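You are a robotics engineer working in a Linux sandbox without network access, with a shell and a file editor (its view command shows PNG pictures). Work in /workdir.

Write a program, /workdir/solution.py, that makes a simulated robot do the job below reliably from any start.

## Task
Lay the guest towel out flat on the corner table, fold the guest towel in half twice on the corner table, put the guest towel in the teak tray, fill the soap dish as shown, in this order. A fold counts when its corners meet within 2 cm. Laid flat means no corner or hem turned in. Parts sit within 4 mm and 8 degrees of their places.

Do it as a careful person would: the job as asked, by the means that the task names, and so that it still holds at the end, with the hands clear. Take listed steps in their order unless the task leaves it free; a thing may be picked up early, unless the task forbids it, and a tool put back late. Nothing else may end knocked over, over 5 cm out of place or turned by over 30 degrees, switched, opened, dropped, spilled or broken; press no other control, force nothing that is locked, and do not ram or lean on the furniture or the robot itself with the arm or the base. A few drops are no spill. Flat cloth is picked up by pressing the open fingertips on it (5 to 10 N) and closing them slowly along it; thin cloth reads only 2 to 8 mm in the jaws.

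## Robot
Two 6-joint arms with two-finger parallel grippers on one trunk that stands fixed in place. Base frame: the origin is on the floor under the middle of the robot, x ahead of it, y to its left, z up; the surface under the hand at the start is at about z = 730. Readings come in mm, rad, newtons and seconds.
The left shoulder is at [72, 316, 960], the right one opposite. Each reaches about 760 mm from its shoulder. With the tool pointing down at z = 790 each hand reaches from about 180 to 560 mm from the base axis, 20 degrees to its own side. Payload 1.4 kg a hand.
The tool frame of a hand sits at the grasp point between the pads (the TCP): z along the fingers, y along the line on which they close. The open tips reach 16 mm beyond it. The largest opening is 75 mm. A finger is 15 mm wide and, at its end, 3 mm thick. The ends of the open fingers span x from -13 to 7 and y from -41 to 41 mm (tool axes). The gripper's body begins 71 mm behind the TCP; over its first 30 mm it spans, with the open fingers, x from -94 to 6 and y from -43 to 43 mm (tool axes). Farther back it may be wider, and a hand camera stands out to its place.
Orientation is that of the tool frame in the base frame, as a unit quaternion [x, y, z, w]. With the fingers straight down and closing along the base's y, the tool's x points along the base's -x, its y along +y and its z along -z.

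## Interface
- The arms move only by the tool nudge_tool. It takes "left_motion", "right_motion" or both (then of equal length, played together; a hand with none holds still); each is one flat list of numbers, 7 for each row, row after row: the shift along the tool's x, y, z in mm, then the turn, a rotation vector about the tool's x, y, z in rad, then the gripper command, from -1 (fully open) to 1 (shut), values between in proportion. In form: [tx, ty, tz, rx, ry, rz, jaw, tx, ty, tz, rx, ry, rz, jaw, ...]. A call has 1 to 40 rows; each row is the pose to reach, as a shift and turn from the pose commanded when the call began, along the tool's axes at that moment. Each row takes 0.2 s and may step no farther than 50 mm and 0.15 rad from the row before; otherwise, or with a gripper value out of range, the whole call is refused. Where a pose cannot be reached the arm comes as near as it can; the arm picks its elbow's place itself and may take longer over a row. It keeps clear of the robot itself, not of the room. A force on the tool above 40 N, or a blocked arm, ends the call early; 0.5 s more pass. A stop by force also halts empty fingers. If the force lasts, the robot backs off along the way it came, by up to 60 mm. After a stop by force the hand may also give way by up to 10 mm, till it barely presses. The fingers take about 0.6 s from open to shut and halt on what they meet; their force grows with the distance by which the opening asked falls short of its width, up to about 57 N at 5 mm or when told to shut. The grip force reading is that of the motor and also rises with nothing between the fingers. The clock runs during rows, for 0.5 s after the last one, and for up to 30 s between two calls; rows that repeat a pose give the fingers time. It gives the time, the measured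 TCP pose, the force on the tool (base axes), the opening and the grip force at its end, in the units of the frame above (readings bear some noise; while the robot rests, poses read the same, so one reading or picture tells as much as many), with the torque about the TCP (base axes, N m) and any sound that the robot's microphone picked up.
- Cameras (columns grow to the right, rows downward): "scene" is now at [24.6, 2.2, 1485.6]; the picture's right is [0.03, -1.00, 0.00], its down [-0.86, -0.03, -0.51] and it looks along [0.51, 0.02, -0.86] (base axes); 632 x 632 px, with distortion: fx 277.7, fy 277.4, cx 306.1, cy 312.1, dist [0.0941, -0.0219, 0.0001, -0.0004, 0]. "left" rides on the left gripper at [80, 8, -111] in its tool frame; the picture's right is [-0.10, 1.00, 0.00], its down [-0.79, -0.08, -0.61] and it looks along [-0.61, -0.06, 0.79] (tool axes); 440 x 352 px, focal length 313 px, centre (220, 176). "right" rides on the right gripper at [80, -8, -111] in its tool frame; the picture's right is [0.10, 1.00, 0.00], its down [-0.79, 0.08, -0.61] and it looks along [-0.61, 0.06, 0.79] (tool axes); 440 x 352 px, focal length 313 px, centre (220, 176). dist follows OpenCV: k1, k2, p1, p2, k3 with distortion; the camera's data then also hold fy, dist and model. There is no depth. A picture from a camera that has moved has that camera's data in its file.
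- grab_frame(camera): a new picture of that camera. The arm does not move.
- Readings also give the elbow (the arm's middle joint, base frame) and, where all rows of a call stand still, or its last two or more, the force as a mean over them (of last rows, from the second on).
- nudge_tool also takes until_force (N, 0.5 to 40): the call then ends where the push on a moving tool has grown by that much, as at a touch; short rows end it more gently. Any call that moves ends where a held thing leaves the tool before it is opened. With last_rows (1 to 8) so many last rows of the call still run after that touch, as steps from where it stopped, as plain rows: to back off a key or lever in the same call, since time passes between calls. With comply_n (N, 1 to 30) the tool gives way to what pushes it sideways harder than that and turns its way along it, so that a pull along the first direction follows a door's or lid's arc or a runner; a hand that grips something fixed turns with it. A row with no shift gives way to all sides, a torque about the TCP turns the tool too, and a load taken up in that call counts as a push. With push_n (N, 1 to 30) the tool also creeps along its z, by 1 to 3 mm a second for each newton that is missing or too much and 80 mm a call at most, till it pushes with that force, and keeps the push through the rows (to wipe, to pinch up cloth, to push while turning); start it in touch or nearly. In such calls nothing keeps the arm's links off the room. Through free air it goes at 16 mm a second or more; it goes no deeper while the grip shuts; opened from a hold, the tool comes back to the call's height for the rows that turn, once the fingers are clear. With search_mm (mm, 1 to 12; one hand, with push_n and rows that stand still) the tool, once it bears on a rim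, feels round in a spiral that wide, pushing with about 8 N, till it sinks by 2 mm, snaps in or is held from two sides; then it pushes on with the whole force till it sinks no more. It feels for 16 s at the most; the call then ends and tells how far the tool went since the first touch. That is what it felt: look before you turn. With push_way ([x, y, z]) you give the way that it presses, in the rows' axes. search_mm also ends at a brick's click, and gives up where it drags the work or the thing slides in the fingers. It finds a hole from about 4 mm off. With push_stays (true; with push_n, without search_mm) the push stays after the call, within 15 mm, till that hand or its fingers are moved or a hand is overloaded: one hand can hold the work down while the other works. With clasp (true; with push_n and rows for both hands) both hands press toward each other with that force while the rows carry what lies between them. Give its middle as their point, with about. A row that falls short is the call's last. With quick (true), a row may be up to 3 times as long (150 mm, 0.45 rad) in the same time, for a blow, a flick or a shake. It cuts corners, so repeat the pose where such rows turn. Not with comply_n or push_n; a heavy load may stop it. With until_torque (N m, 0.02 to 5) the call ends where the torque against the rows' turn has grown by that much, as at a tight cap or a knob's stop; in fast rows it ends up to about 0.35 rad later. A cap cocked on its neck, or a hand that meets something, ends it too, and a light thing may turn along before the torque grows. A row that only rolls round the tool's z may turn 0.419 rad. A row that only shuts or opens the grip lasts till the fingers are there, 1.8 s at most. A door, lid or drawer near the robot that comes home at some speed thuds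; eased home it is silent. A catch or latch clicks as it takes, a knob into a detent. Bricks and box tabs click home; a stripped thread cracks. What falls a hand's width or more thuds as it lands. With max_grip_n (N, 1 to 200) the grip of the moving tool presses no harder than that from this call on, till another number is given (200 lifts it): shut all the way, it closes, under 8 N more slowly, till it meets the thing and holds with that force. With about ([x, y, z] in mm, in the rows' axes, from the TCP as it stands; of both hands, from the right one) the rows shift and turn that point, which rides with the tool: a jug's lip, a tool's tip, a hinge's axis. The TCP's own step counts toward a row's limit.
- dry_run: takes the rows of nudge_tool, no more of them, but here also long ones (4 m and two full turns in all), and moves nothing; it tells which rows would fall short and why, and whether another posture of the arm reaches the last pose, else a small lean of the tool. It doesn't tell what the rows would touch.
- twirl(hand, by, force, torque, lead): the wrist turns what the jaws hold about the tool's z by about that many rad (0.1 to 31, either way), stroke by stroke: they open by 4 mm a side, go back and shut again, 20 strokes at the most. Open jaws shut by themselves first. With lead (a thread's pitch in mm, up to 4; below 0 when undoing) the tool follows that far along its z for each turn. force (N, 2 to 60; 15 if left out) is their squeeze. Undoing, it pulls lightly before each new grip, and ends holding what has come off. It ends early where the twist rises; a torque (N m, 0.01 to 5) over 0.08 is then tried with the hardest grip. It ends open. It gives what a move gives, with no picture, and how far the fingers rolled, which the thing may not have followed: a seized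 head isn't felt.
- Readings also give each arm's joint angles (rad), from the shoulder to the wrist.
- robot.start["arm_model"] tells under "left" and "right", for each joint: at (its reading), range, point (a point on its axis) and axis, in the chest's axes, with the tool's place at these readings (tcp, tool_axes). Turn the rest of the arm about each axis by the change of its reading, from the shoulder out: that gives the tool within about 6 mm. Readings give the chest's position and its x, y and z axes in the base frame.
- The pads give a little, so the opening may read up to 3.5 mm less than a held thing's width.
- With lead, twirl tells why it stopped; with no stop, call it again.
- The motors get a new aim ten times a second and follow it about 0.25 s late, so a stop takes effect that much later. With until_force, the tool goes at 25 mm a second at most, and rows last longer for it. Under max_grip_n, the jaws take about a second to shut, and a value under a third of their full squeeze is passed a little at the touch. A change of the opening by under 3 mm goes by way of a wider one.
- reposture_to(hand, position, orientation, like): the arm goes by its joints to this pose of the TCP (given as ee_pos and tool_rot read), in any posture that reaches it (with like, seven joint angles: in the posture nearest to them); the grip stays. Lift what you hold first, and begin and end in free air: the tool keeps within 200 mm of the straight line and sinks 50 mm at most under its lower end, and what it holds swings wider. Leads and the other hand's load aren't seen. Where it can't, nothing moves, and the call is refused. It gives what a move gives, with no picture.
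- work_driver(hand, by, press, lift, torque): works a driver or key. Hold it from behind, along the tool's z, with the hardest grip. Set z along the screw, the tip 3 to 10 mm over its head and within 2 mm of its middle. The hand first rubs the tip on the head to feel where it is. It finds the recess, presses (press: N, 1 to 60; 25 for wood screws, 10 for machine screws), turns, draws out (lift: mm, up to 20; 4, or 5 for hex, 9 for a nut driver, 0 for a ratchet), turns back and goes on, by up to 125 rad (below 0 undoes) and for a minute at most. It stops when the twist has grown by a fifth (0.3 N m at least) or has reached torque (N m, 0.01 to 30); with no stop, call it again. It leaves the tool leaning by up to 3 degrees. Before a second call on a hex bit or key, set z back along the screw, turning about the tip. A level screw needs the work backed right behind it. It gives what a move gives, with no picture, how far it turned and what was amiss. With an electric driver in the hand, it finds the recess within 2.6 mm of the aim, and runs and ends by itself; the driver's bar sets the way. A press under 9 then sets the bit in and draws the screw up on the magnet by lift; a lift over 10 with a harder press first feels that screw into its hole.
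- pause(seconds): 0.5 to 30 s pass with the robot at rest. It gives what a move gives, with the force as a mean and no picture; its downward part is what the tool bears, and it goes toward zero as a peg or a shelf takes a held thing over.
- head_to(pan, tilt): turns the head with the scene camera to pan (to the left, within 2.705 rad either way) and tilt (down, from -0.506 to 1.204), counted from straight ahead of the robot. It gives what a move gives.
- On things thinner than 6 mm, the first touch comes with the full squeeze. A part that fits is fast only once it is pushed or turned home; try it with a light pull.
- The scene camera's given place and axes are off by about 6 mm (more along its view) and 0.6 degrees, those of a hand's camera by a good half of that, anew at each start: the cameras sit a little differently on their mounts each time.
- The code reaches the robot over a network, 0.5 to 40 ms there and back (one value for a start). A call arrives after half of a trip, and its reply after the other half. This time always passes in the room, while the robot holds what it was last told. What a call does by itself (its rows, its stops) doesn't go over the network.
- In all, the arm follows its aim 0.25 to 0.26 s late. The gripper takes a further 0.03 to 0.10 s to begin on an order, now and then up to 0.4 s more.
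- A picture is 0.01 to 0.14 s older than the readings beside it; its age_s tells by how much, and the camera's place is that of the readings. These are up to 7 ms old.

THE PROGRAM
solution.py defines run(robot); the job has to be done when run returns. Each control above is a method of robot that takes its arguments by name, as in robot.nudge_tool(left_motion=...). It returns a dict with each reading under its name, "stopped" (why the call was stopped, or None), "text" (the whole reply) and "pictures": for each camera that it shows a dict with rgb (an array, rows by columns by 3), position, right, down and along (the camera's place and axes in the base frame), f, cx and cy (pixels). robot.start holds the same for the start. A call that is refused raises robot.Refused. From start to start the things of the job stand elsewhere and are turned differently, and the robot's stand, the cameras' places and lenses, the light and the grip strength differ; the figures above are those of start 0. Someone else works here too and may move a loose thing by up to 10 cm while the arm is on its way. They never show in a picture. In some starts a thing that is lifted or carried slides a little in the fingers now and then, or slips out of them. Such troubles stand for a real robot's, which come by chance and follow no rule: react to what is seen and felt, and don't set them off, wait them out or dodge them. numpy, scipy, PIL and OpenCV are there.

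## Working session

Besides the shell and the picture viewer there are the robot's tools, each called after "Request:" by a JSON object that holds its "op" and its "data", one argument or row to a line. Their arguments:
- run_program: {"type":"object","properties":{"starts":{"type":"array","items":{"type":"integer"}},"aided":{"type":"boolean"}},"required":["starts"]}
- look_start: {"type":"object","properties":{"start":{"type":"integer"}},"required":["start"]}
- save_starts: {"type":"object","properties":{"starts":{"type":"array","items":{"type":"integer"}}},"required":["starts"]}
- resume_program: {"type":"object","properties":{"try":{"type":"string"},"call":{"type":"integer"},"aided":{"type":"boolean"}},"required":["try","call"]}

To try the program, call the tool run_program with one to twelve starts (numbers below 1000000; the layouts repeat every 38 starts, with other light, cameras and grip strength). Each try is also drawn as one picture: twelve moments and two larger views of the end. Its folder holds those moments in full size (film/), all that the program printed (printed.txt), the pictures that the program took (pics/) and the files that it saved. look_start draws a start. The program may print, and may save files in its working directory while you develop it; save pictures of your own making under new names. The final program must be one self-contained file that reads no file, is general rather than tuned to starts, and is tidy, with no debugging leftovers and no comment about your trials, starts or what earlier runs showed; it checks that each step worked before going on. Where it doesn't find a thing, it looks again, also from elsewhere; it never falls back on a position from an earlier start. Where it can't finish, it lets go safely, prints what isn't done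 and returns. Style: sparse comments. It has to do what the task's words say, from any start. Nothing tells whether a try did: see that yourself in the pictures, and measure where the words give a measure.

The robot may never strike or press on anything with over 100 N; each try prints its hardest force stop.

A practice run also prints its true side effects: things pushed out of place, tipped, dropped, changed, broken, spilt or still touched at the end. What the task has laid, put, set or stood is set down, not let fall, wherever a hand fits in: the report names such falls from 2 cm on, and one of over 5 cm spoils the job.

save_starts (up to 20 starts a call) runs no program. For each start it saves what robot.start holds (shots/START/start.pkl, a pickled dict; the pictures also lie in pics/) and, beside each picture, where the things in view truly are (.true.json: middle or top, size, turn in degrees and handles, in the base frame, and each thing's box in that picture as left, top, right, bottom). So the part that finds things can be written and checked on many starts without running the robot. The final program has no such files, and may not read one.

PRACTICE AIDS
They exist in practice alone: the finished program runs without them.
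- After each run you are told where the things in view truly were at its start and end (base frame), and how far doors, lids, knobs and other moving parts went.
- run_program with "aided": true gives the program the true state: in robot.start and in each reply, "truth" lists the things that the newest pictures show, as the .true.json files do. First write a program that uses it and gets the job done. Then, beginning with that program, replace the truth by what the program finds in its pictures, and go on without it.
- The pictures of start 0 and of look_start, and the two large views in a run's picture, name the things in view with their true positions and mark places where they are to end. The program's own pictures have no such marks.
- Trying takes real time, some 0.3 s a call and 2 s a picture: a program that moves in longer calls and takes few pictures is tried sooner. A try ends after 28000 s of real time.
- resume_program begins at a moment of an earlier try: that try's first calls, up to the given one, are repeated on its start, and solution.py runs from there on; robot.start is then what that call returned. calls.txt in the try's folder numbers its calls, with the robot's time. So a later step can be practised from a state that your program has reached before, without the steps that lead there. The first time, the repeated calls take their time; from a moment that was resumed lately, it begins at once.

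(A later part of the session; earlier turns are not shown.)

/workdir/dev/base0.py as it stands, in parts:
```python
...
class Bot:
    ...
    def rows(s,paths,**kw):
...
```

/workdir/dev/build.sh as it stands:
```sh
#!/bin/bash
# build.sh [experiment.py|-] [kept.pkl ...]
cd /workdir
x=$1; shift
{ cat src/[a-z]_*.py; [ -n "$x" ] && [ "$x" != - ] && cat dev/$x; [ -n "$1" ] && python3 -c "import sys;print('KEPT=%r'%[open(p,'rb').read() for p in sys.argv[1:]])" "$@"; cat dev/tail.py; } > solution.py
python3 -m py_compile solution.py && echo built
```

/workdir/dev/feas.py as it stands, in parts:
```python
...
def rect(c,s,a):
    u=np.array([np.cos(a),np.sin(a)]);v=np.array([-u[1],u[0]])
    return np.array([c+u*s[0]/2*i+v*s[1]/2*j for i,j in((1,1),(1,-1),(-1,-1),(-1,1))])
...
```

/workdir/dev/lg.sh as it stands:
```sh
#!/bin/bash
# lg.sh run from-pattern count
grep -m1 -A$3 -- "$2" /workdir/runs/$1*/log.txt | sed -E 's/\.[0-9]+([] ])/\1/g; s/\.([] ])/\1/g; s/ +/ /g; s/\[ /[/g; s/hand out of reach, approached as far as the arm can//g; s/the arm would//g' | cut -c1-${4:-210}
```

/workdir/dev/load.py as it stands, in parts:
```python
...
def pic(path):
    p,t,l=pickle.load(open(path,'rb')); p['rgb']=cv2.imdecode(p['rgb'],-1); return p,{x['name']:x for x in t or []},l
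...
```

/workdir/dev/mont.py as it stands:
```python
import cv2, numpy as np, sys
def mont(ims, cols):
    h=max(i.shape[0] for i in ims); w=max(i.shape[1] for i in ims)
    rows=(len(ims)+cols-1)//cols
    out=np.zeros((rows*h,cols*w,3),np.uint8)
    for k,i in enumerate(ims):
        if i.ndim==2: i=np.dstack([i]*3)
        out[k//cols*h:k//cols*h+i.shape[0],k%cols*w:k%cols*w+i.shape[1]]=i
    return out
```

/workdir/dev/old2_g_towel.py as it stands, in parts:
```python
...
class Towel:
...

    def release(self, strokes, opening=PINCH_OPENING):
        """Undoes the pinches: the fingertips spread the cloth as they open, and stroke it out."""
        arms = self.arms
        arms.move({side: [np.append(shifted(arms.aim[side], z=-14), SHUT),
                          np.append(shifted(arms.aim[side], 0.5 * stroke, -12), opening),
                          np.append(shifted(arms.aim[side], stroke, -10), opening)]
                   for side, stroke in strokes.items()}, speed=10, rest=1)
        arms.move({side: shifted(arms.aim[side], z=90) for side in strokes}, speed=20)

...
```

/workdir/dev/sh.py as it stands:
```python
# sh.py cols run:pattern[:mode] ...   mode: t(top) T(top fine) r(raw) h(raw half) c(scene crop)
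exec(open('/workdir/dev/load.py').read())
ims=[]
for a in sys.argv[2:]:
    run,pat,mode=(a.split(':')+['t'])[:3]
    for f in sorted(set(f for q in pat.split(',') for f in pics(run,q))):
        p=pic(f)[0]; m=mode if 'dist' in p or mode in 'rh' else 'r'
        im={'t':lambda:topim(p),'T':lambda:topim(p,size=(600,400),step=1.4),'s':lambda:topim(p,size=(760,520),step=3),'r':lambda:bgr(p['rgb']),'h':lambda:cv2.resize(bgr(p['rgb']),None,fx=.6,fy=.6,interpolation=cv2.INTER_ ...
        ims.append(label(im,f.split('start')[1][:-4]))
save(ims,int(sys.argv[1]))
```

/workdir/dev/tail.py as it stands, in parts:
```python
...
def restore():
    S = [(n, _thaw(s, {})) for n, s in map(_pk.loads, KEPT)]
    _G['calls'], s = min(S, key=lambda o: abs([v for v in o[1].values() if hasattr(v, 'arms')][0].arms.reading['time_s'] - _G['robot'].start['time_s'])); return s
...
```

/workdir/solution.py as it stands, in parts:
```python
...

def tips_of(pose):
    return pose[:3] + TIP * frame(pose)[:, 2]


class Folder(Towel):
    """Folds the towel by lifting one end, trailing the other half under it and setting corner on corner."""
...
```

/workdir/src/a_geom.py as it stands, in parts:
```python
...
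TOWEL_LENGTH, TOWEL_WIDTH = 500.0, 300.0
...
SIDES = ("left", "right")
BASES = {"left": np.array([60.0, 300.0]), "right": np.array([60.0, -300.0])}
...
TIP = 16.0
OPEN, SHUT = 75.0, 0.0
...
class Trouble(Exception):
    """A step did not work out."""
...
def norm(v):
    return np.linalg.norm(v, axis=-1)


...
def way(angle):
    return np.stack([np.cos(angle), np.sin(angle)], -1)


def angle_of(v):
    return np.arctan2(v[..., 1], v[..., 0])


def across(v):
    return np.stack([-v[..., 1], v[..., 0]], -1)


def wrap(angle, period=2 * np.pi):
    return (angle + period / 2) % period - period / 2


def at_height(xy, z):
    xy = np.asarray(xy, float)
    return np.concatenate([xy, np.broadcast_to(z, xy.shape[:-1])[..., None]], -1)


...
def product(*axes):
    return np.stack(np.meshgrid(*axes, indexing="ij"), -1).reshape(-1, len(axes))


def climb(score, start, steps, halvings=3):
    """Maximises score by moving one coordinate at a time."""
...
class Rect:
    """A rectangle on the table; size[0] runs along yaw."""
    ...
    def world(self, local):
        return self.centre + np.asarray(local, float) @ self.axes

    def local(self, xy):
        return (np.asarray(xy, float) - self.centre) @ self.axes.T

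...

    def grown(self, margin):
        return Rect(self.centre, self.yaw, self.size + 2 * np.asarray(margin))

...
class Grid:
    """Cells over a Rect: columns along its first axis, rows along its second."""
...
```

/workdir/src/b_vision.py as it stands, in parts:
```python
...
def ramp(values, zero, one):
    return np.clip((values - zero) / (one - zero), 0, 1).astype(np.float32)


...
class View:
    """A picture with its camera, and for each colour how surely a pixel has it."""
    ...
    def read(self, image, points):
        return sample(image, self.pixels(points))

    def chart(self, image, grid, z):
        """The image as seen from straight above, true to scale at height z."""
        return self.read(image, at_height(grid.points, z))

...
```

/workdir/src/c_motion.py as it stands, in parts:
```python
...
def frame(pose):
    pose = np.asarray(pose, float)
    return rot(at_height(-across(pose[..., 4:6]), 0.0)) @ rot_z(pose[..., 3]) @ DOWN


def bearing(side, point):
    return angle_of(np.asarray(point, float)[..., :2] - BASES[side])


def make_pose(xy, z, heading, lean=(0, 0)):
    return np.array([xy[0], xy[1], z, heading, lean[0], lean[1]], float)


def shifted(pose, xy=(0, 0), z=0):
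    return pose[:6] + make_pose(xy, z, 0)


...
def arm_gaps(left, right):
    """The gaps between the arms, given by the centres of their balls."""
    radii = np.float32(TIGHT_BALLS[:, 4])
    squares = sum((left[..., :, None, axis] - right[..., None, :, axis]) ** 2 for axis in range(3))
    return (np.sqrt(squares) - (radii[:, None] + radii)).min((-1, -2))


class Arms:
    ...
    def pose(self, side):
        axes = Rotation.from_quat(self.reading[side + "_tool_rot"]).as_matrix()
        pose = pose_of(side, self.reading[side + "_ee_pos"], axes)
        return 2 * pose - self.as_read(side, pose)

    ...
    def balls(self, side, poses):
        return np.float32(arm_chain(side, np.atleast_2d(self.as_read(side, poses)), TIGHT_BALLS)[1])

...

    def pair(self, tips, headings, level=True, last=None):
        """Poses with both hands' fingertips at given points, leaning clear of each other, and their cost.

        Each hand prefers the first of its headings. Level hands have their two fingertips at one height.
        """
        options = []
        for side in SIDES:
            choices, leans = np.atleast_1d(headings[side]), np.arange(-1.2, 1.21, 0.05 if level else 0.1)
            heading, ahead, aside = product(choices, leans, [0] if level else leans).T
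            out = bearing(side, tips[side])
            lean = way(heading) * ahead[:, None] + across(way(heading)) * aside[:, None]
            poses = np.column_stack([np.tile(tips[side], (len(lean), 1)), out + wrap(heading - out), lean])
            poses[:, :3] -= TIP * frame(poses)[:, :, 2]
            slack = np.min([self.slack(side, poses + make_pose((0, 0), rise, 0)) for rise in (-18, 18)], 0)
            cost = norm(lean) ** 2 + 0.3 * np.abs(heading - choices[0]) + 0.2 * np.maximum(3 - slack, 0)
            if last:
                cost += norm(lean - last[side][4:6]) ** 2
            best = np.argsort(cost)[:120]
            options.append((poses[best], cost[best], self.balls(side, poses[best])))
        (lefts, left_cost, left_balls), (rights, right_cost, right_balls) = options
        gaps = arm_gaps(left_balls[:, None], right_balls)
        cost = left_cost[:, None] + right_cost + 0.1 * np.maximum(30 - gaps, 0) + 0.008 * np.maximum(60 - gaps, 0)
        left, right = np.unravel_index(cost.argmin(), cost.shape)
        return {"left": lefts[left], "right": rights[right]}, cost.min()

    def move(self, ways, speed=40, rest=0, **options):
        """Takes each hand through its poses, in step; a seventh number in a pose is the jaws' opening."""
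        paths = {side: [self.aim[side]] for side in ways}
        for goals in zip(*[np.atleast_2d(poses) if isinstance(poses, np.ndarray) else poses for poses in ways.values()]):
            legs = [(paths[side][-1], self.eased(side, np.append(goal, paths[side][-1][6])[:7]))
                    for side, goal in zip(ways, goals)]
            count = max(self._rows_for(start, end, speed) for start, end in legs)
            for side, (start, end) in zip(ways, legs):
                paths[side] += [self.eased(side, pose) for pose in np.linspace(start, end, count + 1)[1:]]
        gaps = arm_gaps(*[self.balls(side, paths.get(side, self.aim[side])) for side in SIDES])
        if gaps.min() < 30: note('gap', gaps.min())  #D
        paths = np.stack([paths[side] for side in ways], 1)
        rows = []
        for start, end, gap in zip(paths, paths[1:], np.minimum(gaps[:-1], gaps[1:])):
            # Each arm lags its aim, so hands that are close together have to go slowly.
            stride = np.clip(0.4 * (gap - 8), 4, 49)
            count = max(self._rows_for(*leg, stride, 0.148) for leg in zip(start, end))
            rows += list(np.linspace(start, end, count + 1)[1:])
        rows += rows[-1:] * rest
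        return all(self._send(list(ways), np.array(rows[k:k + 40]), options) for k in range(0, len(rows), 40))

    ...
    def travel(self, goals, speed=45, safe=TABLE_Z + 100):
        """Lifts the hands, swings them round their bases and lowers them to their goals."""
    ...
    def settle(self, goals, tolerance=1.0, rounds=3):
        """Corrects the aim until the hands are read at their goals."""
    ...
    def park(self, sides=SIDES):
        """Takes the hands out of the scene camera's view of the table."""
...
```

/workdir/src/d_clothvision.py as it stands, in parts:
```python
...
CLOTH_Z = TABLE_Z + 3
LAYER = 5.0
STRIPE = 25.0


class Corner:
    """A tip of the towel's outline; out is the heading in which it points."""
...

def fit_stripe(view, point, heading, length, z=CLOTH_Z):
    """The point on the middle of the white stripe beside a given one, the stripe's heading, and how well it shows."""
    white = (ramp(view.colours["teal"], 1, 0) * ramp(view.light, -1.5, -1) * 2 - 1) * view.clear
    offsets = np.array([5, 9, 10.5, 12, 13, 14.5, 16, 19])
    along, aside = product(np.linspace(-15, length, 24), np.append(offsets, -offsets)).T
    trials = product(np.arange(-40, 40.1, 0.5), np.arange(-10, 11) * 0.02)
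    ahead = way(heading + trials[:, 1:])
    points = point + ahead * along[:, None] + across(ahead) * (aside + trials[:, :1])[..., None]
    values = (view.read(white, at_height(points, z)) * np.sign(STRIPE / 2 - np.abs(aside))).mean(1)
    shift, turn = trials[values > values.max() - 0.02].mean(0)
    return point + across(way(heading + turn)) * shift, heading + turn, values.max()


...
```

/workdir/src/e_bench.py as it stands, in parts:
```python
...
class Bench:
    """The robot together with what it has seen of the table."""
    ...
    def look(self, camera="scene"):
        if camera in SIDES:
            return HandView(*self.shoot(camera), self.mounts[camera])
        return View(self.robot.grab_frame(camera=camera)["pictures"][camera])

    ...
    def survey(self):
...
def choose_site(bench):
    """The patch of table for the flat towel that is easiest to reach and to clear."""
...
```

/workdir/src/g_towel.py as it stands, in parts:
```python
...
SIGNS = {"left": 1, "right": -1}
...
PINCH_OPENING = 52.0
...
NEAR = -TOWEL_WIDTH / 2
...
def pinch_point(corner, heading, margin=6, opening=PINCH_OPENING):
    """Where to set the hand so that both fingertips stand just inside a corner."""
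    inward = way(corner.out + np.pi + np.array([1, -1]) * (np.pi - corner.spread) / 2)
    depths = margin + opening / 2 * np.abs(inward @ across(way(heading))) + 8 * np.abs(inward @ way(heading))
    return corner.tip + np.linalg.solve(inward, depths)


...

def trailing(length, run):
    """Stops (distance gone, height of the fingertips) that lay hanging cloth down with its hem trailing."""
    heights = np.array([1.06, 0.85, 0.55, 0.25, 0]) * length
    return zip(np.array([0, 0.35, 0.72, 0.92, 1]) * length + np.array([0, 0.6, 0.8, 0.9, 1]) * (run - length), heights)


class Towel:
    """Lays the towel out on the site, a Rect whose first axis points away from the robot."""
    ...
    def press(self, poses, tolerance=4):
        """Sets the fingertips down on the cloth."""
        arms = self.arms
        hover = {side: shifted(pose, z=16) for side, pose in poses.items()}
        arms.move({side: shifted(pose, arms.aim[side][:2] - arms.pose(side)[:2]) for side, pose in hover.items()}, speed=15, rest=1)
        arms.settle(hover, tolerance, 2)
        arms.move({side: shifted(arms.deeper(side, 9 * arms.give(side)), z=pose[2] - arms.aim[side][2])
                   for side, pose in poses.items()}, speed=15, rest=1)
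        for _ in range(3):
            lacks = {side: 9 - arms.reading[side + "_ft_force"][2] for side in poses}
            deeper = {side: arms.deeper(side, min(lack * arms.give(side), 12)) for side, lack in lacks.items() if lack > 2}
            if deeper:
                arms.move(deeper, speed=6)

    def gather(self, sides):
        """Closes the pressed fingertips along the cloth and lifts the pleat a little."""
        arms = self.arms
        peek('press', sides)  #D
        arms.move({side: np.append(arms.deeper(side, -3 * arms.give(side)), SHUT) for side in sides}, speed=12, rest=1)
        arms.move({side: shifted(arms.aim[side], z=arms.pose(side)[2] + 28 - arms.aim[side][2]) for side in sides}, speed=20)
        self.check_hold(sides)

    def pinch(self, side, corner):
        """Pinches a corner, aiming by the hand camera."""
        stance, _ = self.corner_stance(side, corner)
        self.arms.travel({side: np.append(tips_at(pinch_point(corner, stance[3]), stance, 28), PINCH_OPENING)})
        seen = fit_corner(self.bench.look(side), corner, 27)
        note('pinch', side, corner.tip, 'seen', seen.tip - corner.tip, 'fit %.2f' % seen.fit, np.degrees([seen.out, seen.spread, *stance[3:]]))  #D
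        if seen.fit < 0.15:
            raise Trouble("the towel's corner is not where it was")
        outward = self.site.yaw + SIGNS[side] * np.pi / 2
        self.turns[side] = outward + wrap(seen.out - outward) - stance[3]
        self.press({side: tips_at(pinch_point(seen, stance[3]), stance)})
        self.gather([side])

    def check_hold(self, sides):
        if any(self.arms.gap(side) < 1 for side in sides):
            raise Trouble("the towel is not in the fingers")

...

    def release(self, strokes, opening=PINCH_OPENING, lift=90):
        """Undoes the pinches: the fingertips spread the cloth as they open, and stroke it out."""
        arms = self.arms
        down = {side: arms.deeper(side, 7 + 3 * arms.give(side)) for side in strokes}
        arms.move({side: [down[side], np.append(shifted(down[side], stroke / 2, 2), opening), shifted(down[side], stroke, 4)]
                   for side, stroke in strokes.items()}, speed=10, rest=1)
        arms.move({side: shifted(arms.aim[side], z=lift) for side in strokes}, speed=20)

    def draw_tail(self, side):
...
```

View /workdir/v/s.png

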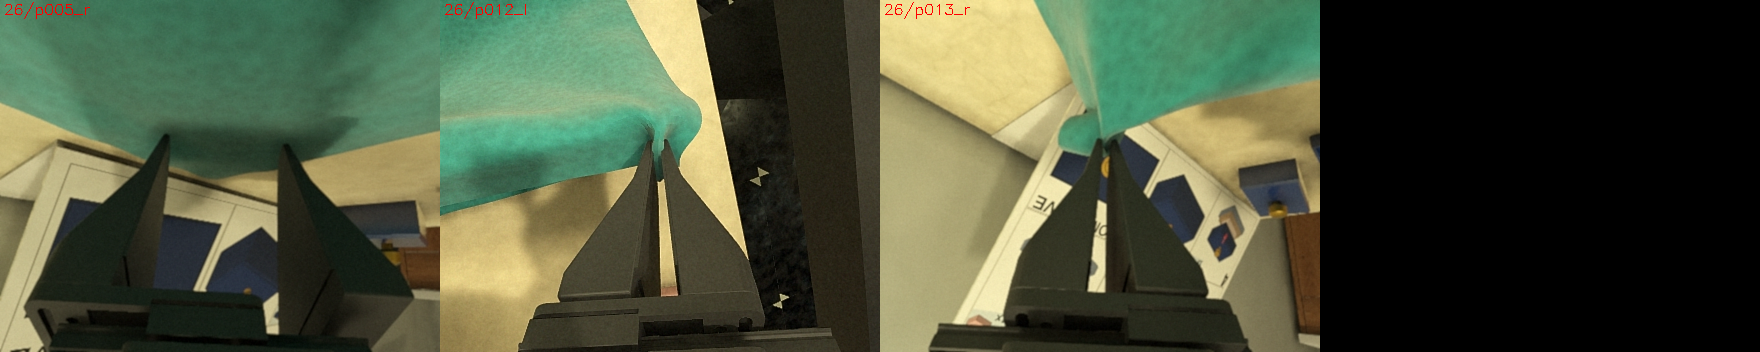

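```bash
cd /workdir; cp src/d_clothvision.py dev/old_d_clothvision.py; python3 - <<'E'
d=open('src/d_clothvision.py').read()
d=d[:d.index('def fit_stripe')].replace("STRIPE = 25.0\n","")+'''def edge_of(rect, end=1):
    """One end of a Rect, as a Rect of no depth whose first axis points outward."""
    return Rect(rect.world((end * rect.size[0] / 2, 0)), angle_of(end * rect.axes[0]), (0, rect.size[1]))


def corner_at(edge, flank):
    return Corner(edge.world((0, flank * edge.size[1] / 2)), edge.yaw + flank * np.pi / 4)


def fit_hem(view, guess, z):
    """Where the cloth ends, near a guessed edge."""
    evidence, half = cloth_evidence(view), guess.size[1] / 2
    share, depth = product(np.linspace(0.05, 1, 12), [-7, -3, 3, 7]).T
    spots = np.vstack([np.column_stack(spot) * [1, flank] for flank in (1, -1)
                       for spot in ((-depth, share * (half - 8)), (-8 - 60 * share, half - depth))])

    def score(places):
        places = np.asarray(places)[..., None, :]
        out = way(guess.yaw + places[..., 2])
        points = guess.world(places[..., :2]) + out * spots[:, :1] + across(out) * spots[:, 1:]
        return (view.read(evidence, at_height(points, z)) * np.tile(np.sign(depth), 4)).mean(-1)

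    trials = product(np.arange(-90, 51, 5), np.arange(-45, 46, 5), np.arange(-4, 5) * 0.05)
    best, _ = climb(score, trials[score(trials).argmax()], [2, 2, 0.02])
    return Rect(guess.world(best[:2]), guess.yaw + best[2], guess.size)


def register(hand, scene, spot):
    """How far the cloth round a spot appears shifted in a hand's view against the scene camera's."""
    near, wide = (Grid(Rect(spot, 0, (size, size)), 2.0) for size in (320, 400))
    weights = hand.chart(hand.clear, near, spot[2]) * ramp(norm(near.points - spot[:2]), 200, 0)
    patch = (2 * hand.chart(hand.colours["teal"], near, spot[2]) - 1) * weights
    match = cv2.matchTemplate(2 * scene.chart(scene.colours["teal"], wide, CLOTH_Z) - 1, patch, cv2.TM_CCORR)
    return 40 - 2.0 * np.array(cv2.minMaxLoc(match)[3])


'''
open('src/d_clothvision.py','w').write(d)
c=open('src/c_motion.py').read()
i=c.index('    def pair('); j=c.index('    def move(')
c=c[:i]+'''    def pairings(self, tips, headings, leans, last=None):
        """Candidate poses with the fingertips at given points, and the cost of each left one with each right one.

        The leans are given along and across the heading; the candidates end in the number of their heading.
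        """
        options = []
        for side in SIDES:
            out, choices = bearing(side, tips[side]), np.atleast_1d(headings[side])
            number, pick = product(range(len(choices)), range(len(leans))).T
            heading = out + wrap(choices[number] - out)
            lean = way(heading) * leans[pick, :1] + across(way(heading)) * leans[pick, 1:]
            poses = np.column_stack([np.tile(tips[side], (len(lean), 1)), heading, lean, number])
            poses[:, :3] -= TIP * frame(poses)[:, :, 2]
            slack = np.min([self.slack(side, poses[:, :6] + make_pose((0, 0), rise, 0)) for rise in (-14, 18)], 0)
            cost = norm(lean) ** 2 + 0.2 * np.maximum(3 - slack, 0) + (norm(lean - last[side][4:6]) ** 2 if last else 0)
            best = np.argsort(cost)[:100]
            options.append((poses[best], cost[best], self.balls(side, poses[best])))
        (lefts, left_cost, left_balls), (rights, right_cost, right_balls) = options
        gaps = arm_gaps(left_balls[:, None], right_balls)
        return lefts, rights, left_cost[:, None] + right_cost + 0.1 * np.maximum(30 - gaps, 0) + 0.008 * np.maximum(60 - gaps, 0)

    def pair(self, tips, headings, level, last=None):
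        """The best poses of both hands; level hands have their two fingertips at one height."""
        steps = np.arange(-1.2, 1.21, 0.05)
        leans = product(steps, [0]) if level else product(steps[::2], steps[::2])
        lefts, rights, cost = self.pairings(tips, headings, leans, last)
        left, right = np.unravel_index(cost.argmin(), cost.shape)
        if cost.min() > 4: note('pair cost', cost.min())  #D
        return {"left": lefts[left, :6], "right": rights[right, :6]}

'''+c[j:]
open('src/c_motion.py','w').write(c)
g=open('src/g_towel.py').read()
g=g.replace('''        """Sets the fingertips down on the cloth."""''','''        """Sets the fingertips down on the cloth, and gives the points that they met."""''')
g=g.replace("        arms.settle(hover, tolerance, 2)\n","        arms.settle(hover, tolerance, 2)\n        spots = {side: tips_of(arms.pose(side))[:2] for side in poses}\n")
g=g.replace("                arms.move(deeper, speed=6)\n","                arms.move(deeper, speed=6)\n        return {side: at_height(spot, tips_of(arms.pose(side))[2]) for side, spot in spots.items()}\n")
g=g.replace("def trailing(",'''def tips_of(pose):
    return pose[:3] + TIP * frame(pose)[:, 2]


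def trailing(''')
open('src/g_towel.py','w').write(g)
a=open('src/a_geom.py').read()
a=a.replace("    def grown(self",'''    def moved(self, ahead, aside=0):
        return Rect(self.world((ahead, aside)), self.yaw, self.size)

    def grown(self''')
open('src/a_geom.py','w').write(a)
E
cat > src/h_fold.py <<'E'
# ---------------------------------------------------------------- folding

TURNS = np.arange(-8, 8) * np.pi / 8
PINCHES = {1: (9, PINCH_OPENING), 2: (15, 64), 4: (18, OPEN)}


class Hold:
    """Both hands on the corners of one edge of the towel, which lies there in so many layers."""

    def __init__(self, towel, layers, routes):
        """Chooses among routes, each (edge, its goal, extra cost), and how to turn the hands."""
        self.towel, self.arms = towel, towel.arms
        self.margin, self.opening = PINCHES[layers]
        self.z = CLOTH_Z + (layers - 1) * LAYER / 2
        options, known = [], {}
        for (edge, goal, extra), sense in ((route, sense) for route in routes for sense in (1, -1)):
            for place in {edge, goal} - {key[0] for key in known if key[1] == sense}:
                known[place, sense] = self._costs(place, sense)
            (first, before), (second, after) = known[edge, sense], known[goal, sense]
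            turning = 0.4 * np.abs(wrap(TURNS, np.pi)) + 99 * (np.abs(after - before - wrap(goal.yaw - edge.yaw)) > 0.1)
            cost = first + second + turning[0][:, None] + turning[1] + extra
            options.append((cost.min(), edge, goal, sense, TURNS[list(np.unravel_index(cost.argmin(), cost.shape))]))
        self.cost, self.edge, self.goal, sense, turns = min(options, key=lambda option: option[0])
        note('hold', self.cost, self.edge.centre, self.goal.centre, np.degrees(self.goal.yaw), sense, np.degrees(turns))  #D
        self.flanks = {side: sense * SIGNS[side] for side in SIDES}
        self.turns = {side: self.flanks[side] * np.pi / 4 + turn for side, turn in zip(SIDES, turns)}
        self.spots = {side: self.edge.local(self._pinch_point(side, corner_at(self.edge, self.flanks[side]))) for side in SIDES}
        self.offsets = {side: np.zeros(3) for side in SIDES}

    def _costs(self, edge, sense):
        corners = {side: corner_at(edge, sense * SIGNS[side]) for side in SIDES}
        tips = {side: at_height(pinch_point(corner, corner.out, self.margin - 3, self.opening), self.z) for side, corner in corners.items()}
        headings = {side: bearing(side, tips[side]) + wrap(corners[side].out + TURNS - bearing(side, tips[side])) for side in SIDES}
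        lefts, rights, cost = self.arms.pairings(tips, headings, product(np.arange(-0.7, 0.71, 0.1), [0]))
        table = np.full((len(TURNS), len(TURNS)), 99.0)
        np.minimum.at(table, (lefts[:, 6:].astype(int), rights[:, 6].astype(int)), cost)
        return table, np.array(list(headings.values()))

    def _pinch_point(self, side, corner):
        return pinch_point(corner, self.edge.yaw + self.turns[side], self.margin, self.opening)

    def poses(self, edge, height, last=None, apart=0):
        tips = {side: at_height(edge.world(self.spots[side]), self.z + height) + self.offsets[side] for side in SIDES}
        for side, tip in tips.items():
            tip[:2] += apart * (np.array([0, 0.7 * SIGNS[side]]) - way(bearing(side, tip)))
        return self.arms.pair(tips, {side: edge.yaw + self.turns[side] for side in SIDES}, height < 40, last)

    def follow(self, stops, **options):
        """Takes the hands through (edge, height) stops, and gives their last poses."""
        poses = [self.arms.aim]
        for edge, height in stops:
            poses.append(self.poses(edge, height, poses[-1]))
        self.arms.move({side: [pair[side] for pair in poses[1:]] for side in SIDES}, **options)
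        return poses[-1]

    def approach(self, edge):
        self.arms.travel({side: np.append(pose, self.opening) for side, pose in self.poses(edge, 70, apart=60).items()})
        self.follow([(edge, 32)], speed=25, rest=1)

    def leave(self, edge):
        self.arms.move({side: shifted(self.arms.pose(side), z=40) for side in SIDES}, speed=20)
        self.arms.move(self.poses(edge, 90, self.arms.aim, apart=60))

    def rehearse(self):
        """Touches the goal with empty hands, to learn how their readings differ there from the scene camera's."""
        self.approach(self.goal)
        views = {side: self.towel.bench.look(side) for side in SIDES}
        met = self.towel.press(self.poses(self.goal, 0, self.arms.aim), 10)
        self.leave(self.goal)
        return {side: at_height(register(views[side], self.towel.view, met[side]), met[side][2] - self.z) for side in SIDES}

    def take(self):
        towel, edge = self.towel, self.edge
        corners = {side: fit_corner(towel.view, corner_at(edge, self.flanks[side]), 24, self.z) for side in SIDES}
        self.approach(edge)
        views = {side: towel.bench.look(side) for side in SIDES}
        seen = {side: fit_corner(views[side], corners[side], 36, self.z) for side in SIDES}
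        note('take', *[(seen[s].tip - corners[s].tip, int(100 * seen[s].fit)) for s in SIDES])  #D
        if min(corner.fit for corner in seen.values()) < 0.15:
            raise Trouble("the towel's corner is not where it was")
        self.spots = {side: edge.local(self._pinch_point(side, seen[side])) for side in SIDES}
        for side, met in towel.press(self.poses(edge, 0, self.arms.aim), 3).items():
            tip = fit_corner(views[side], seen[side], 12, met[2]).tip
            self.spots[side] = edge.local(corner_at(edge, self.flanks[side]).tip + met[:2] - tip)
            self.offsets[side] = at_height(tip - corners[side].tip, met[2] - self.z)
        note('spots', self.spots, self.offsets)  #D
        towel.gather(SIDES)

    def hang(self, height, offsets):
        """Lifts the towel clear of the table and brings it over the goal."""
        edge, goal = self.edge, self.goal
        self.follow([(edge.moved(-0.15 * height), 0.35 * height)], speed=25)
        self.offsets = offsets or self.offsets
        turn = wrap(goal.yaw - edge.yaw)
        self.follow([(Rect(edge.moved(-0.15 * height).centre * (1 - share) + goal.centre * share, edge.yaw + share * turn, edge.size),
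                      (0.35 + 0.5 * share) * height) for share in (0.25, 0.5, 0.75, 1)], speed=30)

    def set_down(self, edge):
        self.arms.settle(self.follow([(edge, 6)], speed=15, rest=1), 2, 2)
        self.towel.check_hold(SIDES)
        pp('down'); peek('down', SIDES)  #D
        self.towel.release({side: 5 * way(corner_at(edge, self.flanks[side]).out) for side in SIDES}, self.opening)
        peek('free', SIDES)  #D
        self.leave(edge)


def fold(towel, length, layers, routes):
    """Lifts one end, trails the other half out under it, and sets the corners on the lower ones."""
    hold = Hold(towel, layers, routes)
    offsets = None if hold.goal is hold.edge else hold.rehearse()
    hold.take()
    upper = length / 2 + np.mean([spot[0] for spot in hold.spots.values()])
    hanging, goal = length / 2 + upper, hold.goal
    hold.hang(hanging, offsets)
    for _ in range(3):
        hold.follow([(goal.moved(20), hanging + 18)], speed=30, rest=3)
        pp('up')  #D
        stops = [(0.3 * hanging, 0.85 * hanging), (0.62 * hanging, 0.55 * hanging), (0.65 * hanging, 0.85 * upper)]
        hold.follow([(goal.moved(-back), height) for back, height in stops], speed=22, rest=1)
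        towel.check_hold(SIDES)
        view = towel.bench.look()
        hem = fit_hem(view, goal, hold.z)
        shown = [view.read(cloth_evidence(view), at_height(hem.world((-12, flank * (hem.size[1] / 2 - 14))), hold.z)) for flank in (1, -1)]
        note('hem', goal.local(hem.centre), np.degrees(hem.yaw - goal.yaw), shown)  #D
        if min(shown) > -0.4:
            break
        hold.follow([(goal.moved(-0.3 * hanging), 0.8 * hanging)], speed=30)
    for side, flank in hold.flanks.items():
        lower = fit_corner(view, corner_at(hem, flank), 9, hold.z)
        note('lower', lower.tip - corner_at(hem, flank).tip, int(100 * lower.fit))  #D
        hold.offsets[side] += at_height((lower.tip - corner_at(hem, flank).tip) * (lower.fit > 0.5), layers * LAYER)
    hold.follow([(hem.moved(-back * upper), share * upper + 8) for back, share in ((0.85, 0.84), (0.45, 0.6), (0.16, 0.3))], speed=20)
    hold.set_down(hem)


def fold_twice(towel):
    site = towel.site
    box, _ = towel.outline()
    flat = Rect(box.centre, box.yaw + np.pi / 2, (TOWEL_LENGTH, TOWEL_WIDTH))
    depth = NEAR + np.clip(440 - site.centre @ site.axes[0], 0, 40)
    goals = [Rect(site.world((depth, aside)), site.yaw + np.pi, (0, TOWEL_WIDTH)) for aside in (-90, -45, 0, 45, 90)]
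    fold(towel, TOWEL_LENGTH, 1, [(edge, goal, 0.003 * abs(abs(goal.centre[1]) - 100))
                                  for edge in (edge_of(flat), edge_of(flat, -1)) for goal in goals])
    box, _ = towel.outline()
    pp('half'); keep('half', w=towel)  #D
    half = Rect(box.centre, box.yaw + np.pi / 2, (TOWEL_WIDTH, min(box.size[0], TOWEL_LENGTH / 2)))
    fold(towel, TOWEL_WIDTH, 2, [(edge, edge, 0) for edge in (edge_of(half), edge_of(half, -1))])
    box, _ = towel.outline()
    pp('q'); keep('q', w=towel)  #D


E
python3 - <<'E'
g=open('/workdir/src/g_towel.py').read()
g=g.replace("def release(self, strokes, opening=PINCH_OPENING, lift=90):","def release(self, strokes, opening=PINCH_OPENING):").replace("        arms.move({side: shifted(arms.aim[side], z=lift) for side in strokes}, speed=20)\n","        arms.move({side: shifted(arms.pose(side), z=30) for side in strokes}, speed=20)\n")
open('/workdir/src/g_towel.py','w').write(g)
h=open('/workdir/src/h_fold.py').read()
h=h.replace("        self.arms.move({side: shifted(self.arms.pose(side), z=40) for side in SIDES}, speed=20)\n        self.arms.move(self.poses(edge, 90","        self.follow([(edge, 39)], speed=20)\n        self.arms.move(self.poses(edge, 90")
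open('/workdir/src/h_fold.py','w').write(h)
E
cat > dev/x23.py <<'E'
def experiment(robot):
    w=restore()['w']; fold_twice(w)
E
cat > dev/t33.py <<'E'
exec(open('load.py').read())
LOG=[]
def note(*a): LOG.append(a)
def pp(t): LOG.append((t,))
def peek(*a): pass
def keep(*a,**k): pass
def send(self,sides,rows,o):
    for s,g in zip(sides,rows[-1]): self.aim[s]=g
    sl=min(self.slack(s,rows[:,k,:6]).min() for k,s in enumerate(sides))
    if sl<-2: LOG.append(('slack',sl))
    self.n+=len(rows); return True
def fit_corner(v,c,*a,**k): c.fit=1; return c
def fit_hem(v,g,z): global HEM; HEM=g.moved(-15); return HEM
def register(*a): return np.zeros(2)
cloth_evidence=lambda v:np.ones((632,632),np.float32)
def mk(n):
    st=pickle.load(open('/workdir/shots/%d/start.pkl'%n,'rb'))
    class R: start=dict(st,left_ft_force=[0,0,9],right_ft_force=[0,0,9])
    b=Bench(R); a=b.arms; a._send=send.__get__(a); a.pose=lambda s:a.aim[s][:6].copy(); a.adrift=set(); a.n=0
    v=View(PICS[n]); b.look=lambda *x:v; b.survey(); return b
PICS={}
for f in sorted(glob.glob('/workdir/runs/*/p001_s*.pkl')):
    n=int(f.split('start')[1].split('/')[0])
    if n not in PICS and n<38: PICS[n]=pic(f)[0]
if __name__=='__main__':
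  for n in map(int,sys.argv[1:]) if sys.argv[1:] else sorted(PICS):
    b=mk(n); a=b.arms; site=choose_site(b); w=Towel(b,site); HEM=None; LOG.clear(); a.n=0
    def outline():
        a.park(); return (site if HEM is None else Rect(HEM.world((-125,0)),site.yaw,(250,300))),0
    w.outline=outline; t=time.time(); fold_twice(w)
    o=[x[0] if len(x)==1 else '%s%d'%(x[0][0],x[1]) if x[0] in('gap','slack','pair cost') else '|%.1f e%d g%d s%d %s'%(x[1],x[2][1],x[3][1],x[5],x[6].astype(int)) if x[0]=='hold' else '' for x in LOG]; o=[x for x in o if x]
    print(n,site.centre.astype(int),a.n,'%.0fs'%(time.time()-t),*[x for i,x in enumerate(o) if not i or x!=o[i-1]])
E
cd dev; python3 t33.py
```

```text
2 [ 387 -215] 434 7s |0.6 e34 g-121 s-1 [-135 -180] up down half |0.8 e23 g23 s-1 [  45 -180] up p5 g-8 s-7 g5 s-12 down q
3 [385  50] 395 6s |0.4 e-199 g94 s-1 [-180  157] up down half |0.4 e-54 g-54 s-1 [-157  -22] g23 up down g21 q
8 [ 428 -137] 403 7s |0.4 e112 g-95 s-1 [-180  157] up down half |0.6 e57 g57 s-1 [  22 -180] g4 g27 g28 up down g16 q
9 [431 -44] 416 9s |0.5 e205 g-89 s-1 [-157 -180] up down half |0.6 e-239 g-239 s-1 [-45   0] up down q
13 [374 -49] 416 6s |0.3 e200 g-94 s-1 [-180 -180] g29 g25 g27 up down half |0.4 e55 g55 s-1 [ 22 157] g22 up down g21 q
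15 [ 414 -105] 432 7s |0.5 e145 g-105 s-1 [-157 -180] up down half |0.8 e44 g44 s-1 [  45 -180] up p5 g0 s-17 g2 s-12 down q
17 [385  27] 395 6s |0.4 e-222 g116 s-1 [-180  157] up down half |0.5 e-32 g-32 s-1 [-180  -22] g23 g28 up down g29 q
18 [ 367 -358] 406 7s |1.7 e-108 g-266 s-1 [-90 157] up p4 s-7 down half |0.6 e-118 g-118 s1 [45  0] up g29 down q
24 [479 -58] 472 6s |1.6 e191 g-102 s-1 [ -67 -135] g24 g19 up down half |0.7 e46 g46 s-1 [ 45 157] up p4 g-3 g13 s-8 down q
25 [395  -2] 427 5s |0.6 e-252 g-91 s-1 [-180  157] g20 g24 up down half |0.5 e-242 g-242 s-1 [-45   0] up down q
26 [ 381 -105] 392 6s |0.3 e144 g-103 s-1 [-180 -180] up down half |0.4 e44 g44 s-1 [ 22 157] g19 up down g20 q
27 [ 382 -100] 413 6s |0.6 e149 g-98 s-1 [-157 -180] up down half |0.6 e-251 g-251 s-1 [-45   0] g22 up down q
33 [ 427 -149] 427 8s |0.6 e101 g-104 s-1 [-180  157] g28 up down half |0.8 e45 g45 s-1 [  45 -180] up p5 g-11 s-96 s-13 g2 s-12 down q
35 [ 414 -258] 376 6s |0.9 e-8 g-169 s-1 [-135 -180] up down half |0.9 e-18 g-18 s1 [-180 -135] up down q
```

```bash
cd /workdir; python3 - <<'E'
h=open('/workdir/src/h_fold.py').read()
h=h.replace('''    def __init__(self, towel, layers, routes):
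        """Chooses among routes, each (edge, its goal, extra cost), and how to turn the hands."""''','''    def __init__(self, towel, layers, routes, back):
        """Chooses among routes, each (edge, its goal, extra cost); the hands also have to go that far back of the goal."""''')
h=h.replace('''            cost = first + second''','''            for row, side in zip(turning, SIDES):
                farthest = corner_at(goal.moved(-back - 35).grown((0, -35)), sense * SIGNS[side]).tip
                roll = np.abs(after[SIDES.index(side)] - bearing(side, farthest))
                row += 3 * np.maximum(roll - 1.7, 0) + max(norm(farthest - BASES[side]) - 520, 0) / 250
            cost = first + second''')
h=h.replace("Hold(towel, layers, routes)","Hold(towel, layers, routes, 0.58 * length)")
open('/workdir/src/h_fold.py','w').write(h)
E
cd dev; python3 t33.py 2 8 15 24 25 26 33; cd ..; dev/build.sh x23.py runs/049_start{26,15,25}/keep_flat.pkl
```

```text
2 [ 387 -215] 345 6s |1.2 e34 g-121 s-1 [-135 -180] up down half |1.1 e23 g23 s1 [-180    0] up down q
8 [ 428 -137] 354 6s |1.0 e112 g-95 s-1 [-180  157] up down half |1.2 e57 g57 s1 [-180    0] up down q
15 [ 414 -105] 369 6s |1.1 e145 g-105 s-1 [-157 -180] up down half |1.2 e44 g44 s1 [-180    0] up down q
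24 [479 -58] 403 5s |2.5 e191 g-102 s-1 [ -67 -135] g24 g19 up down half |1.6 e46 g46 s1 [-180   22] up down q
25 [395  -2] 373 6s |1.1 e-252 g-91 s-1 [-180  157] g20 g24 up down half |1.1 e57 g57 s1 [-180    0] up down q
26 [ 381 -105] 384 6s |0.7 e144 g-103 s-1 [-180 -180] up down half |0.9 e44 g44 s1 [-180 -112] up down q
33 [ 427 -149] 372 6s |1.2 e101 g-104 s-1 [-180  157] g28 up down half |1.2 e45 g45 s1 [-180    0] up down q
built
```

Request:
{"op": "resume_program", "data": {
  "try": "049_start26",
  "call": 90,
  "aided": true
}}

```text
start 26: the program ran to its end; ended at 347 s after 100 calls; force stops 0; side effects: none; picture: runs/056_start26/film.png
truly, at the start (base frame, mm): guest towel middle [448.0, -8.0, 753.0], its own corners [[506.0, 82.0, 733.0], [394.0, -41.0, 733.0], [376.0, -168.0, 733.0], [554.0, 72.0, 733.0]], 24% lying open; soap drainer middle [305.0, 369.0, 741.0], turned 118.0 degrees; soap bar middle [314.0, 250.0, 740.0], turned 73.0 degrees; dish lid middle [528.0, 359.0, 756.0], turned -96.0 degrees; soap dish middle [432.0, 320.0, 738.0], turned -90.0 degrees
truly, at the end (base frame, mm): guest towel middle [423.0, -162.0, 745.0], its own corners [[311.0, -169.0, 733.0], [294.0, -98.0, 735.0], [325.0, -81.0, 736.0], [304.0, -98.0, 749.0]], 27% lying open; corner table top [495.0, -70.0, 730.0], turned -90.0 degrees; vanity tray top [471.0, -494.0, 736.0], turned -90.0 degrees; soap drainer middle [305.0, 369.0, 741.0], turned 118.0 degrees; soap bar middle [314.0, 250.0, 740.0], turned 73.0 degrees; dish lid middle [528.0, 359.0, 756.0], turned -96.0 degrees
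up [0,9,-384] [60,-70,-412]
up [14,17,-386] [35,-64,-409]
up [15,28,-387] [34,-69,-408]
down [49,107,-26] [-32,10,1]
half [54,113,0] [-11,-3,-4]
up [41,24,-22] [6,19,-18]
up [41,33,-19] [5,17,-18]
down [-6,74,2] [8,17,-21] [20,62,32] [34,5,9] = 74
q [-17,71,2] [21,17,-13] [-7,71,16] [31,17,1] = 73
calls 190 sim 347.0 real 740
```

```bash
cd /workdir; dev/lg.sh 056 'outline' 190 150 | grep -E '#|!!|pic p..._s'; python3 dev/sh.py 4 056:_s:c
```

```text
# outline [423 -101] -0 [297 494 ] dent 11.23
# hold 2 [427 148] [272 -103] 179 -1 [-67 -180 ]
# gap 29.4
# take (array([-3.2, -9]), 67) (array([-2.8, -10]), 86)
# gap 15.16
# gap 15.13
# gap 13.54
# gap 13.54
# spots {'left': array([-39.1, -134]), 'right': array([-35.6, 121])} {'left': array([-12 , -8.5, 9]), 'right': array([-2.8, -10.5, 0])}
# gap 16.74
111 t193 l n16 [551 86 761] [-24 27 -12] F [1 -1 1] g 7 r n16 [319 108 752] [-46 -4 4] F [2 1 2] g 7 !! stopped in row 13 (left hand): the held thing 
# gap 13.36
# gap 13.36
116 pic p008_s_up [[244,-241,1200],[244,-232,816],[334,-58,766],[274,12,1178]] 0 1248.0
118 pic p009_s [[559,-251,919],[395,-205,743],[386,-32,738],[594,14,886]] 0 944.0
# hem [-105 48] -10 [array(-1., dtype=float32), array(-0.2, dtype=float32)]
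121 pic p010_s_up [[241,-241,1201],[255,-224,815],[313,-49,769],[278,15,1178]] 0 1249.0
123 pic p011_s [[560,-250,917],[395,-205,742],[388,-30,738],[596,15,886]] 0 940.0
# hem [-104 47] -11 [array(-1., dtype=float32), array(-0.2, dtype=float32)]
126 pic p012_s_up [[242,-240,1203],[257,-212,816],[314,-54,769],[280,15,1177]] 0 1251.0
128 pic p013_s [[560,-251,918],[393,-202,742],[389,-29,738],[596,14,886]] 0 942.0
# hem [-105 48] -10 [array(-1., dtype=float32), array(0.1, dtype=float32)]
# lower [-9 -19] 71
# lower [-9 -9] 0
134 pic p014_s_down [[346,-304,759],[395,-197,733],[382,-28,738],[414,-38,737]] 0 774.0
146 pic p019_s [[335,-307,733],[389,-194,733],[380,-28,735],[391,-25,739]] 0 773.0
# outline [480 -163] -8 [234 320] dent 53.41
147 pic p020_s_half [[335,-307,733],[389,-194,733],[380,-28,735],[391,-25,739]] 0 773.0
# hold 1 [503 -15] [503 -15] 81 1 [-180 0]
# take (array([-9.8, -28 ]), 50) (array([-7.5, 10]), 84)
# gap 29.61
# spots {'left': array([-24.7, 64 ]), 'right': array([-41.8, -81])} {'left': array([-16.8, -18.2, 17]), 'right': array([-3.2, 15.5, -5])}
# gap 28.51
160 t294 l n13 [432 -85 772] [-54 29 -37] F [1 -3 0] g 10 r n13 [542 -78 748 ] [37 18 10] F [6 3 -1] g 14 !! stopped in row 10 (right hand): the held 
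# gap 15.56
# gap 15.56
165 pic p025_s_up [[396,-23,786],[437,1,764],[420,18,1022],[414,-1,1040]] 0 1052.0
167 pic p026_s [[345,-180,733],[339,-95,735],[402,-163,826],[399,-174,849]] 0 862.0
# hem [-82 29] 7 [array(1., dtype=float32), array(-1., dtype=float32)]
170 pic p027_s_up [[402,-13,780],[443,20,761],[418,17,1018],[413,0,1036]] 0 1049.0
172 pic p028_s [[348,-171,733],[337,-99,735],[402,-163,827],[398,-175,849]] 0 864.0
# hem [-84 29 ] 7 [array(1., dtype=float32), array(1., dtype=float32)]
# lower [-1 -1] 73
# lower [4 -4] 44
177 pic p029_s_down [[347,-164,733],[341,-90,735],[375,-85,744],[367,-102,765]] 0 785.0
189 pic p034_s [[311,-169,733],[294,-98,735],[325,-81,736],[304,-98,749]] 0 784.0
# outline [434 -156] 10 [247 185] dent 42.37
190 pic p035_s_q [[311,-169,733],[294,-98,735],[325,-81,736],[304,-98,749]] 0 784.0
```

```bash
cd /workdir; python3 dev/sh.py 4 056:008,009,020,035:c 056:l_press,r_press,l_down,r_down:h; dev/lg.sh 056 'take' 22 150 | grep -v '#'
```

```text
105 t183 l n7 [540 97 761] [-23 23 -9] F [1 0 0] g 51 r n7 [315 100 763] [-46 -6 1] F [-2 -3 2] g 52.2
106 t183 l n1 [544 98 765] [-23 24 -9] F [2 -2 0] g 51 r n1 [311 101 764] [-46 -6 1] F [-1 -1 -3] g 52.2
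107 t187 l n13 [549 93 756] [-23 27 -11] F [0 1 9] g 51 r n13 [311 100 749] [-46 -6 2] F [1 1 6] g 52.2
108 t187 r n2 [311 100 749 ] [-46 -6 2] F [3 1 8] g 52.2
109 pic p006_l_press
110 pic p007_r_press
111 t193 l n16 [551 86 761] [-24 27 -12] F [1 -1 1] g 7 r n16 [319 108 752] [-46 -4 4] F [2 1 2] g 7 !! stopped in row 13 (left hand): the held thing 
112 t195 l n8 [545 89 778] [-24 26 -12] F [1 -1 -1] g 4 r n8 [317 103 773] [-46 -5 3] F [0 -2 -2] g 4.1
113 t201 l n25 [535 40 908] [-23 23 -21] F [0 0 0] g 4 r n25 [302 29 904] [-46 2 7] F [5 5 1] g 4.1
114 t206 l n20 [300 22 1142] [65 18 -22] F [0 -1 -2] g 4 r n20 [289 -222 1137] [44 32 12] F [-1 0 -4] g 4.1
115 t208 l n6 [278 25 1222] [66 23 -36] F [0 -3 1] g 4 r n6 [266 -221 1218] [46 47 20] F [1 2 -2] g 4.1
116 pic p008_s_up [[244,-241,1200],[244,-232,816],[334,-58,766],[274,12,1178]] 0 1248.0
117 t213 l n24 [596 18 931] [67 27 -18] F [-4 0 -1] g 4 r n24 [588 -225 929] [45 24 4] F [-4 0 -1] g 4.1
118 pic p009_s [[559,-251,919],[395,-205,743],[386,-32,738],[594,14,886]] 0 944.0
```

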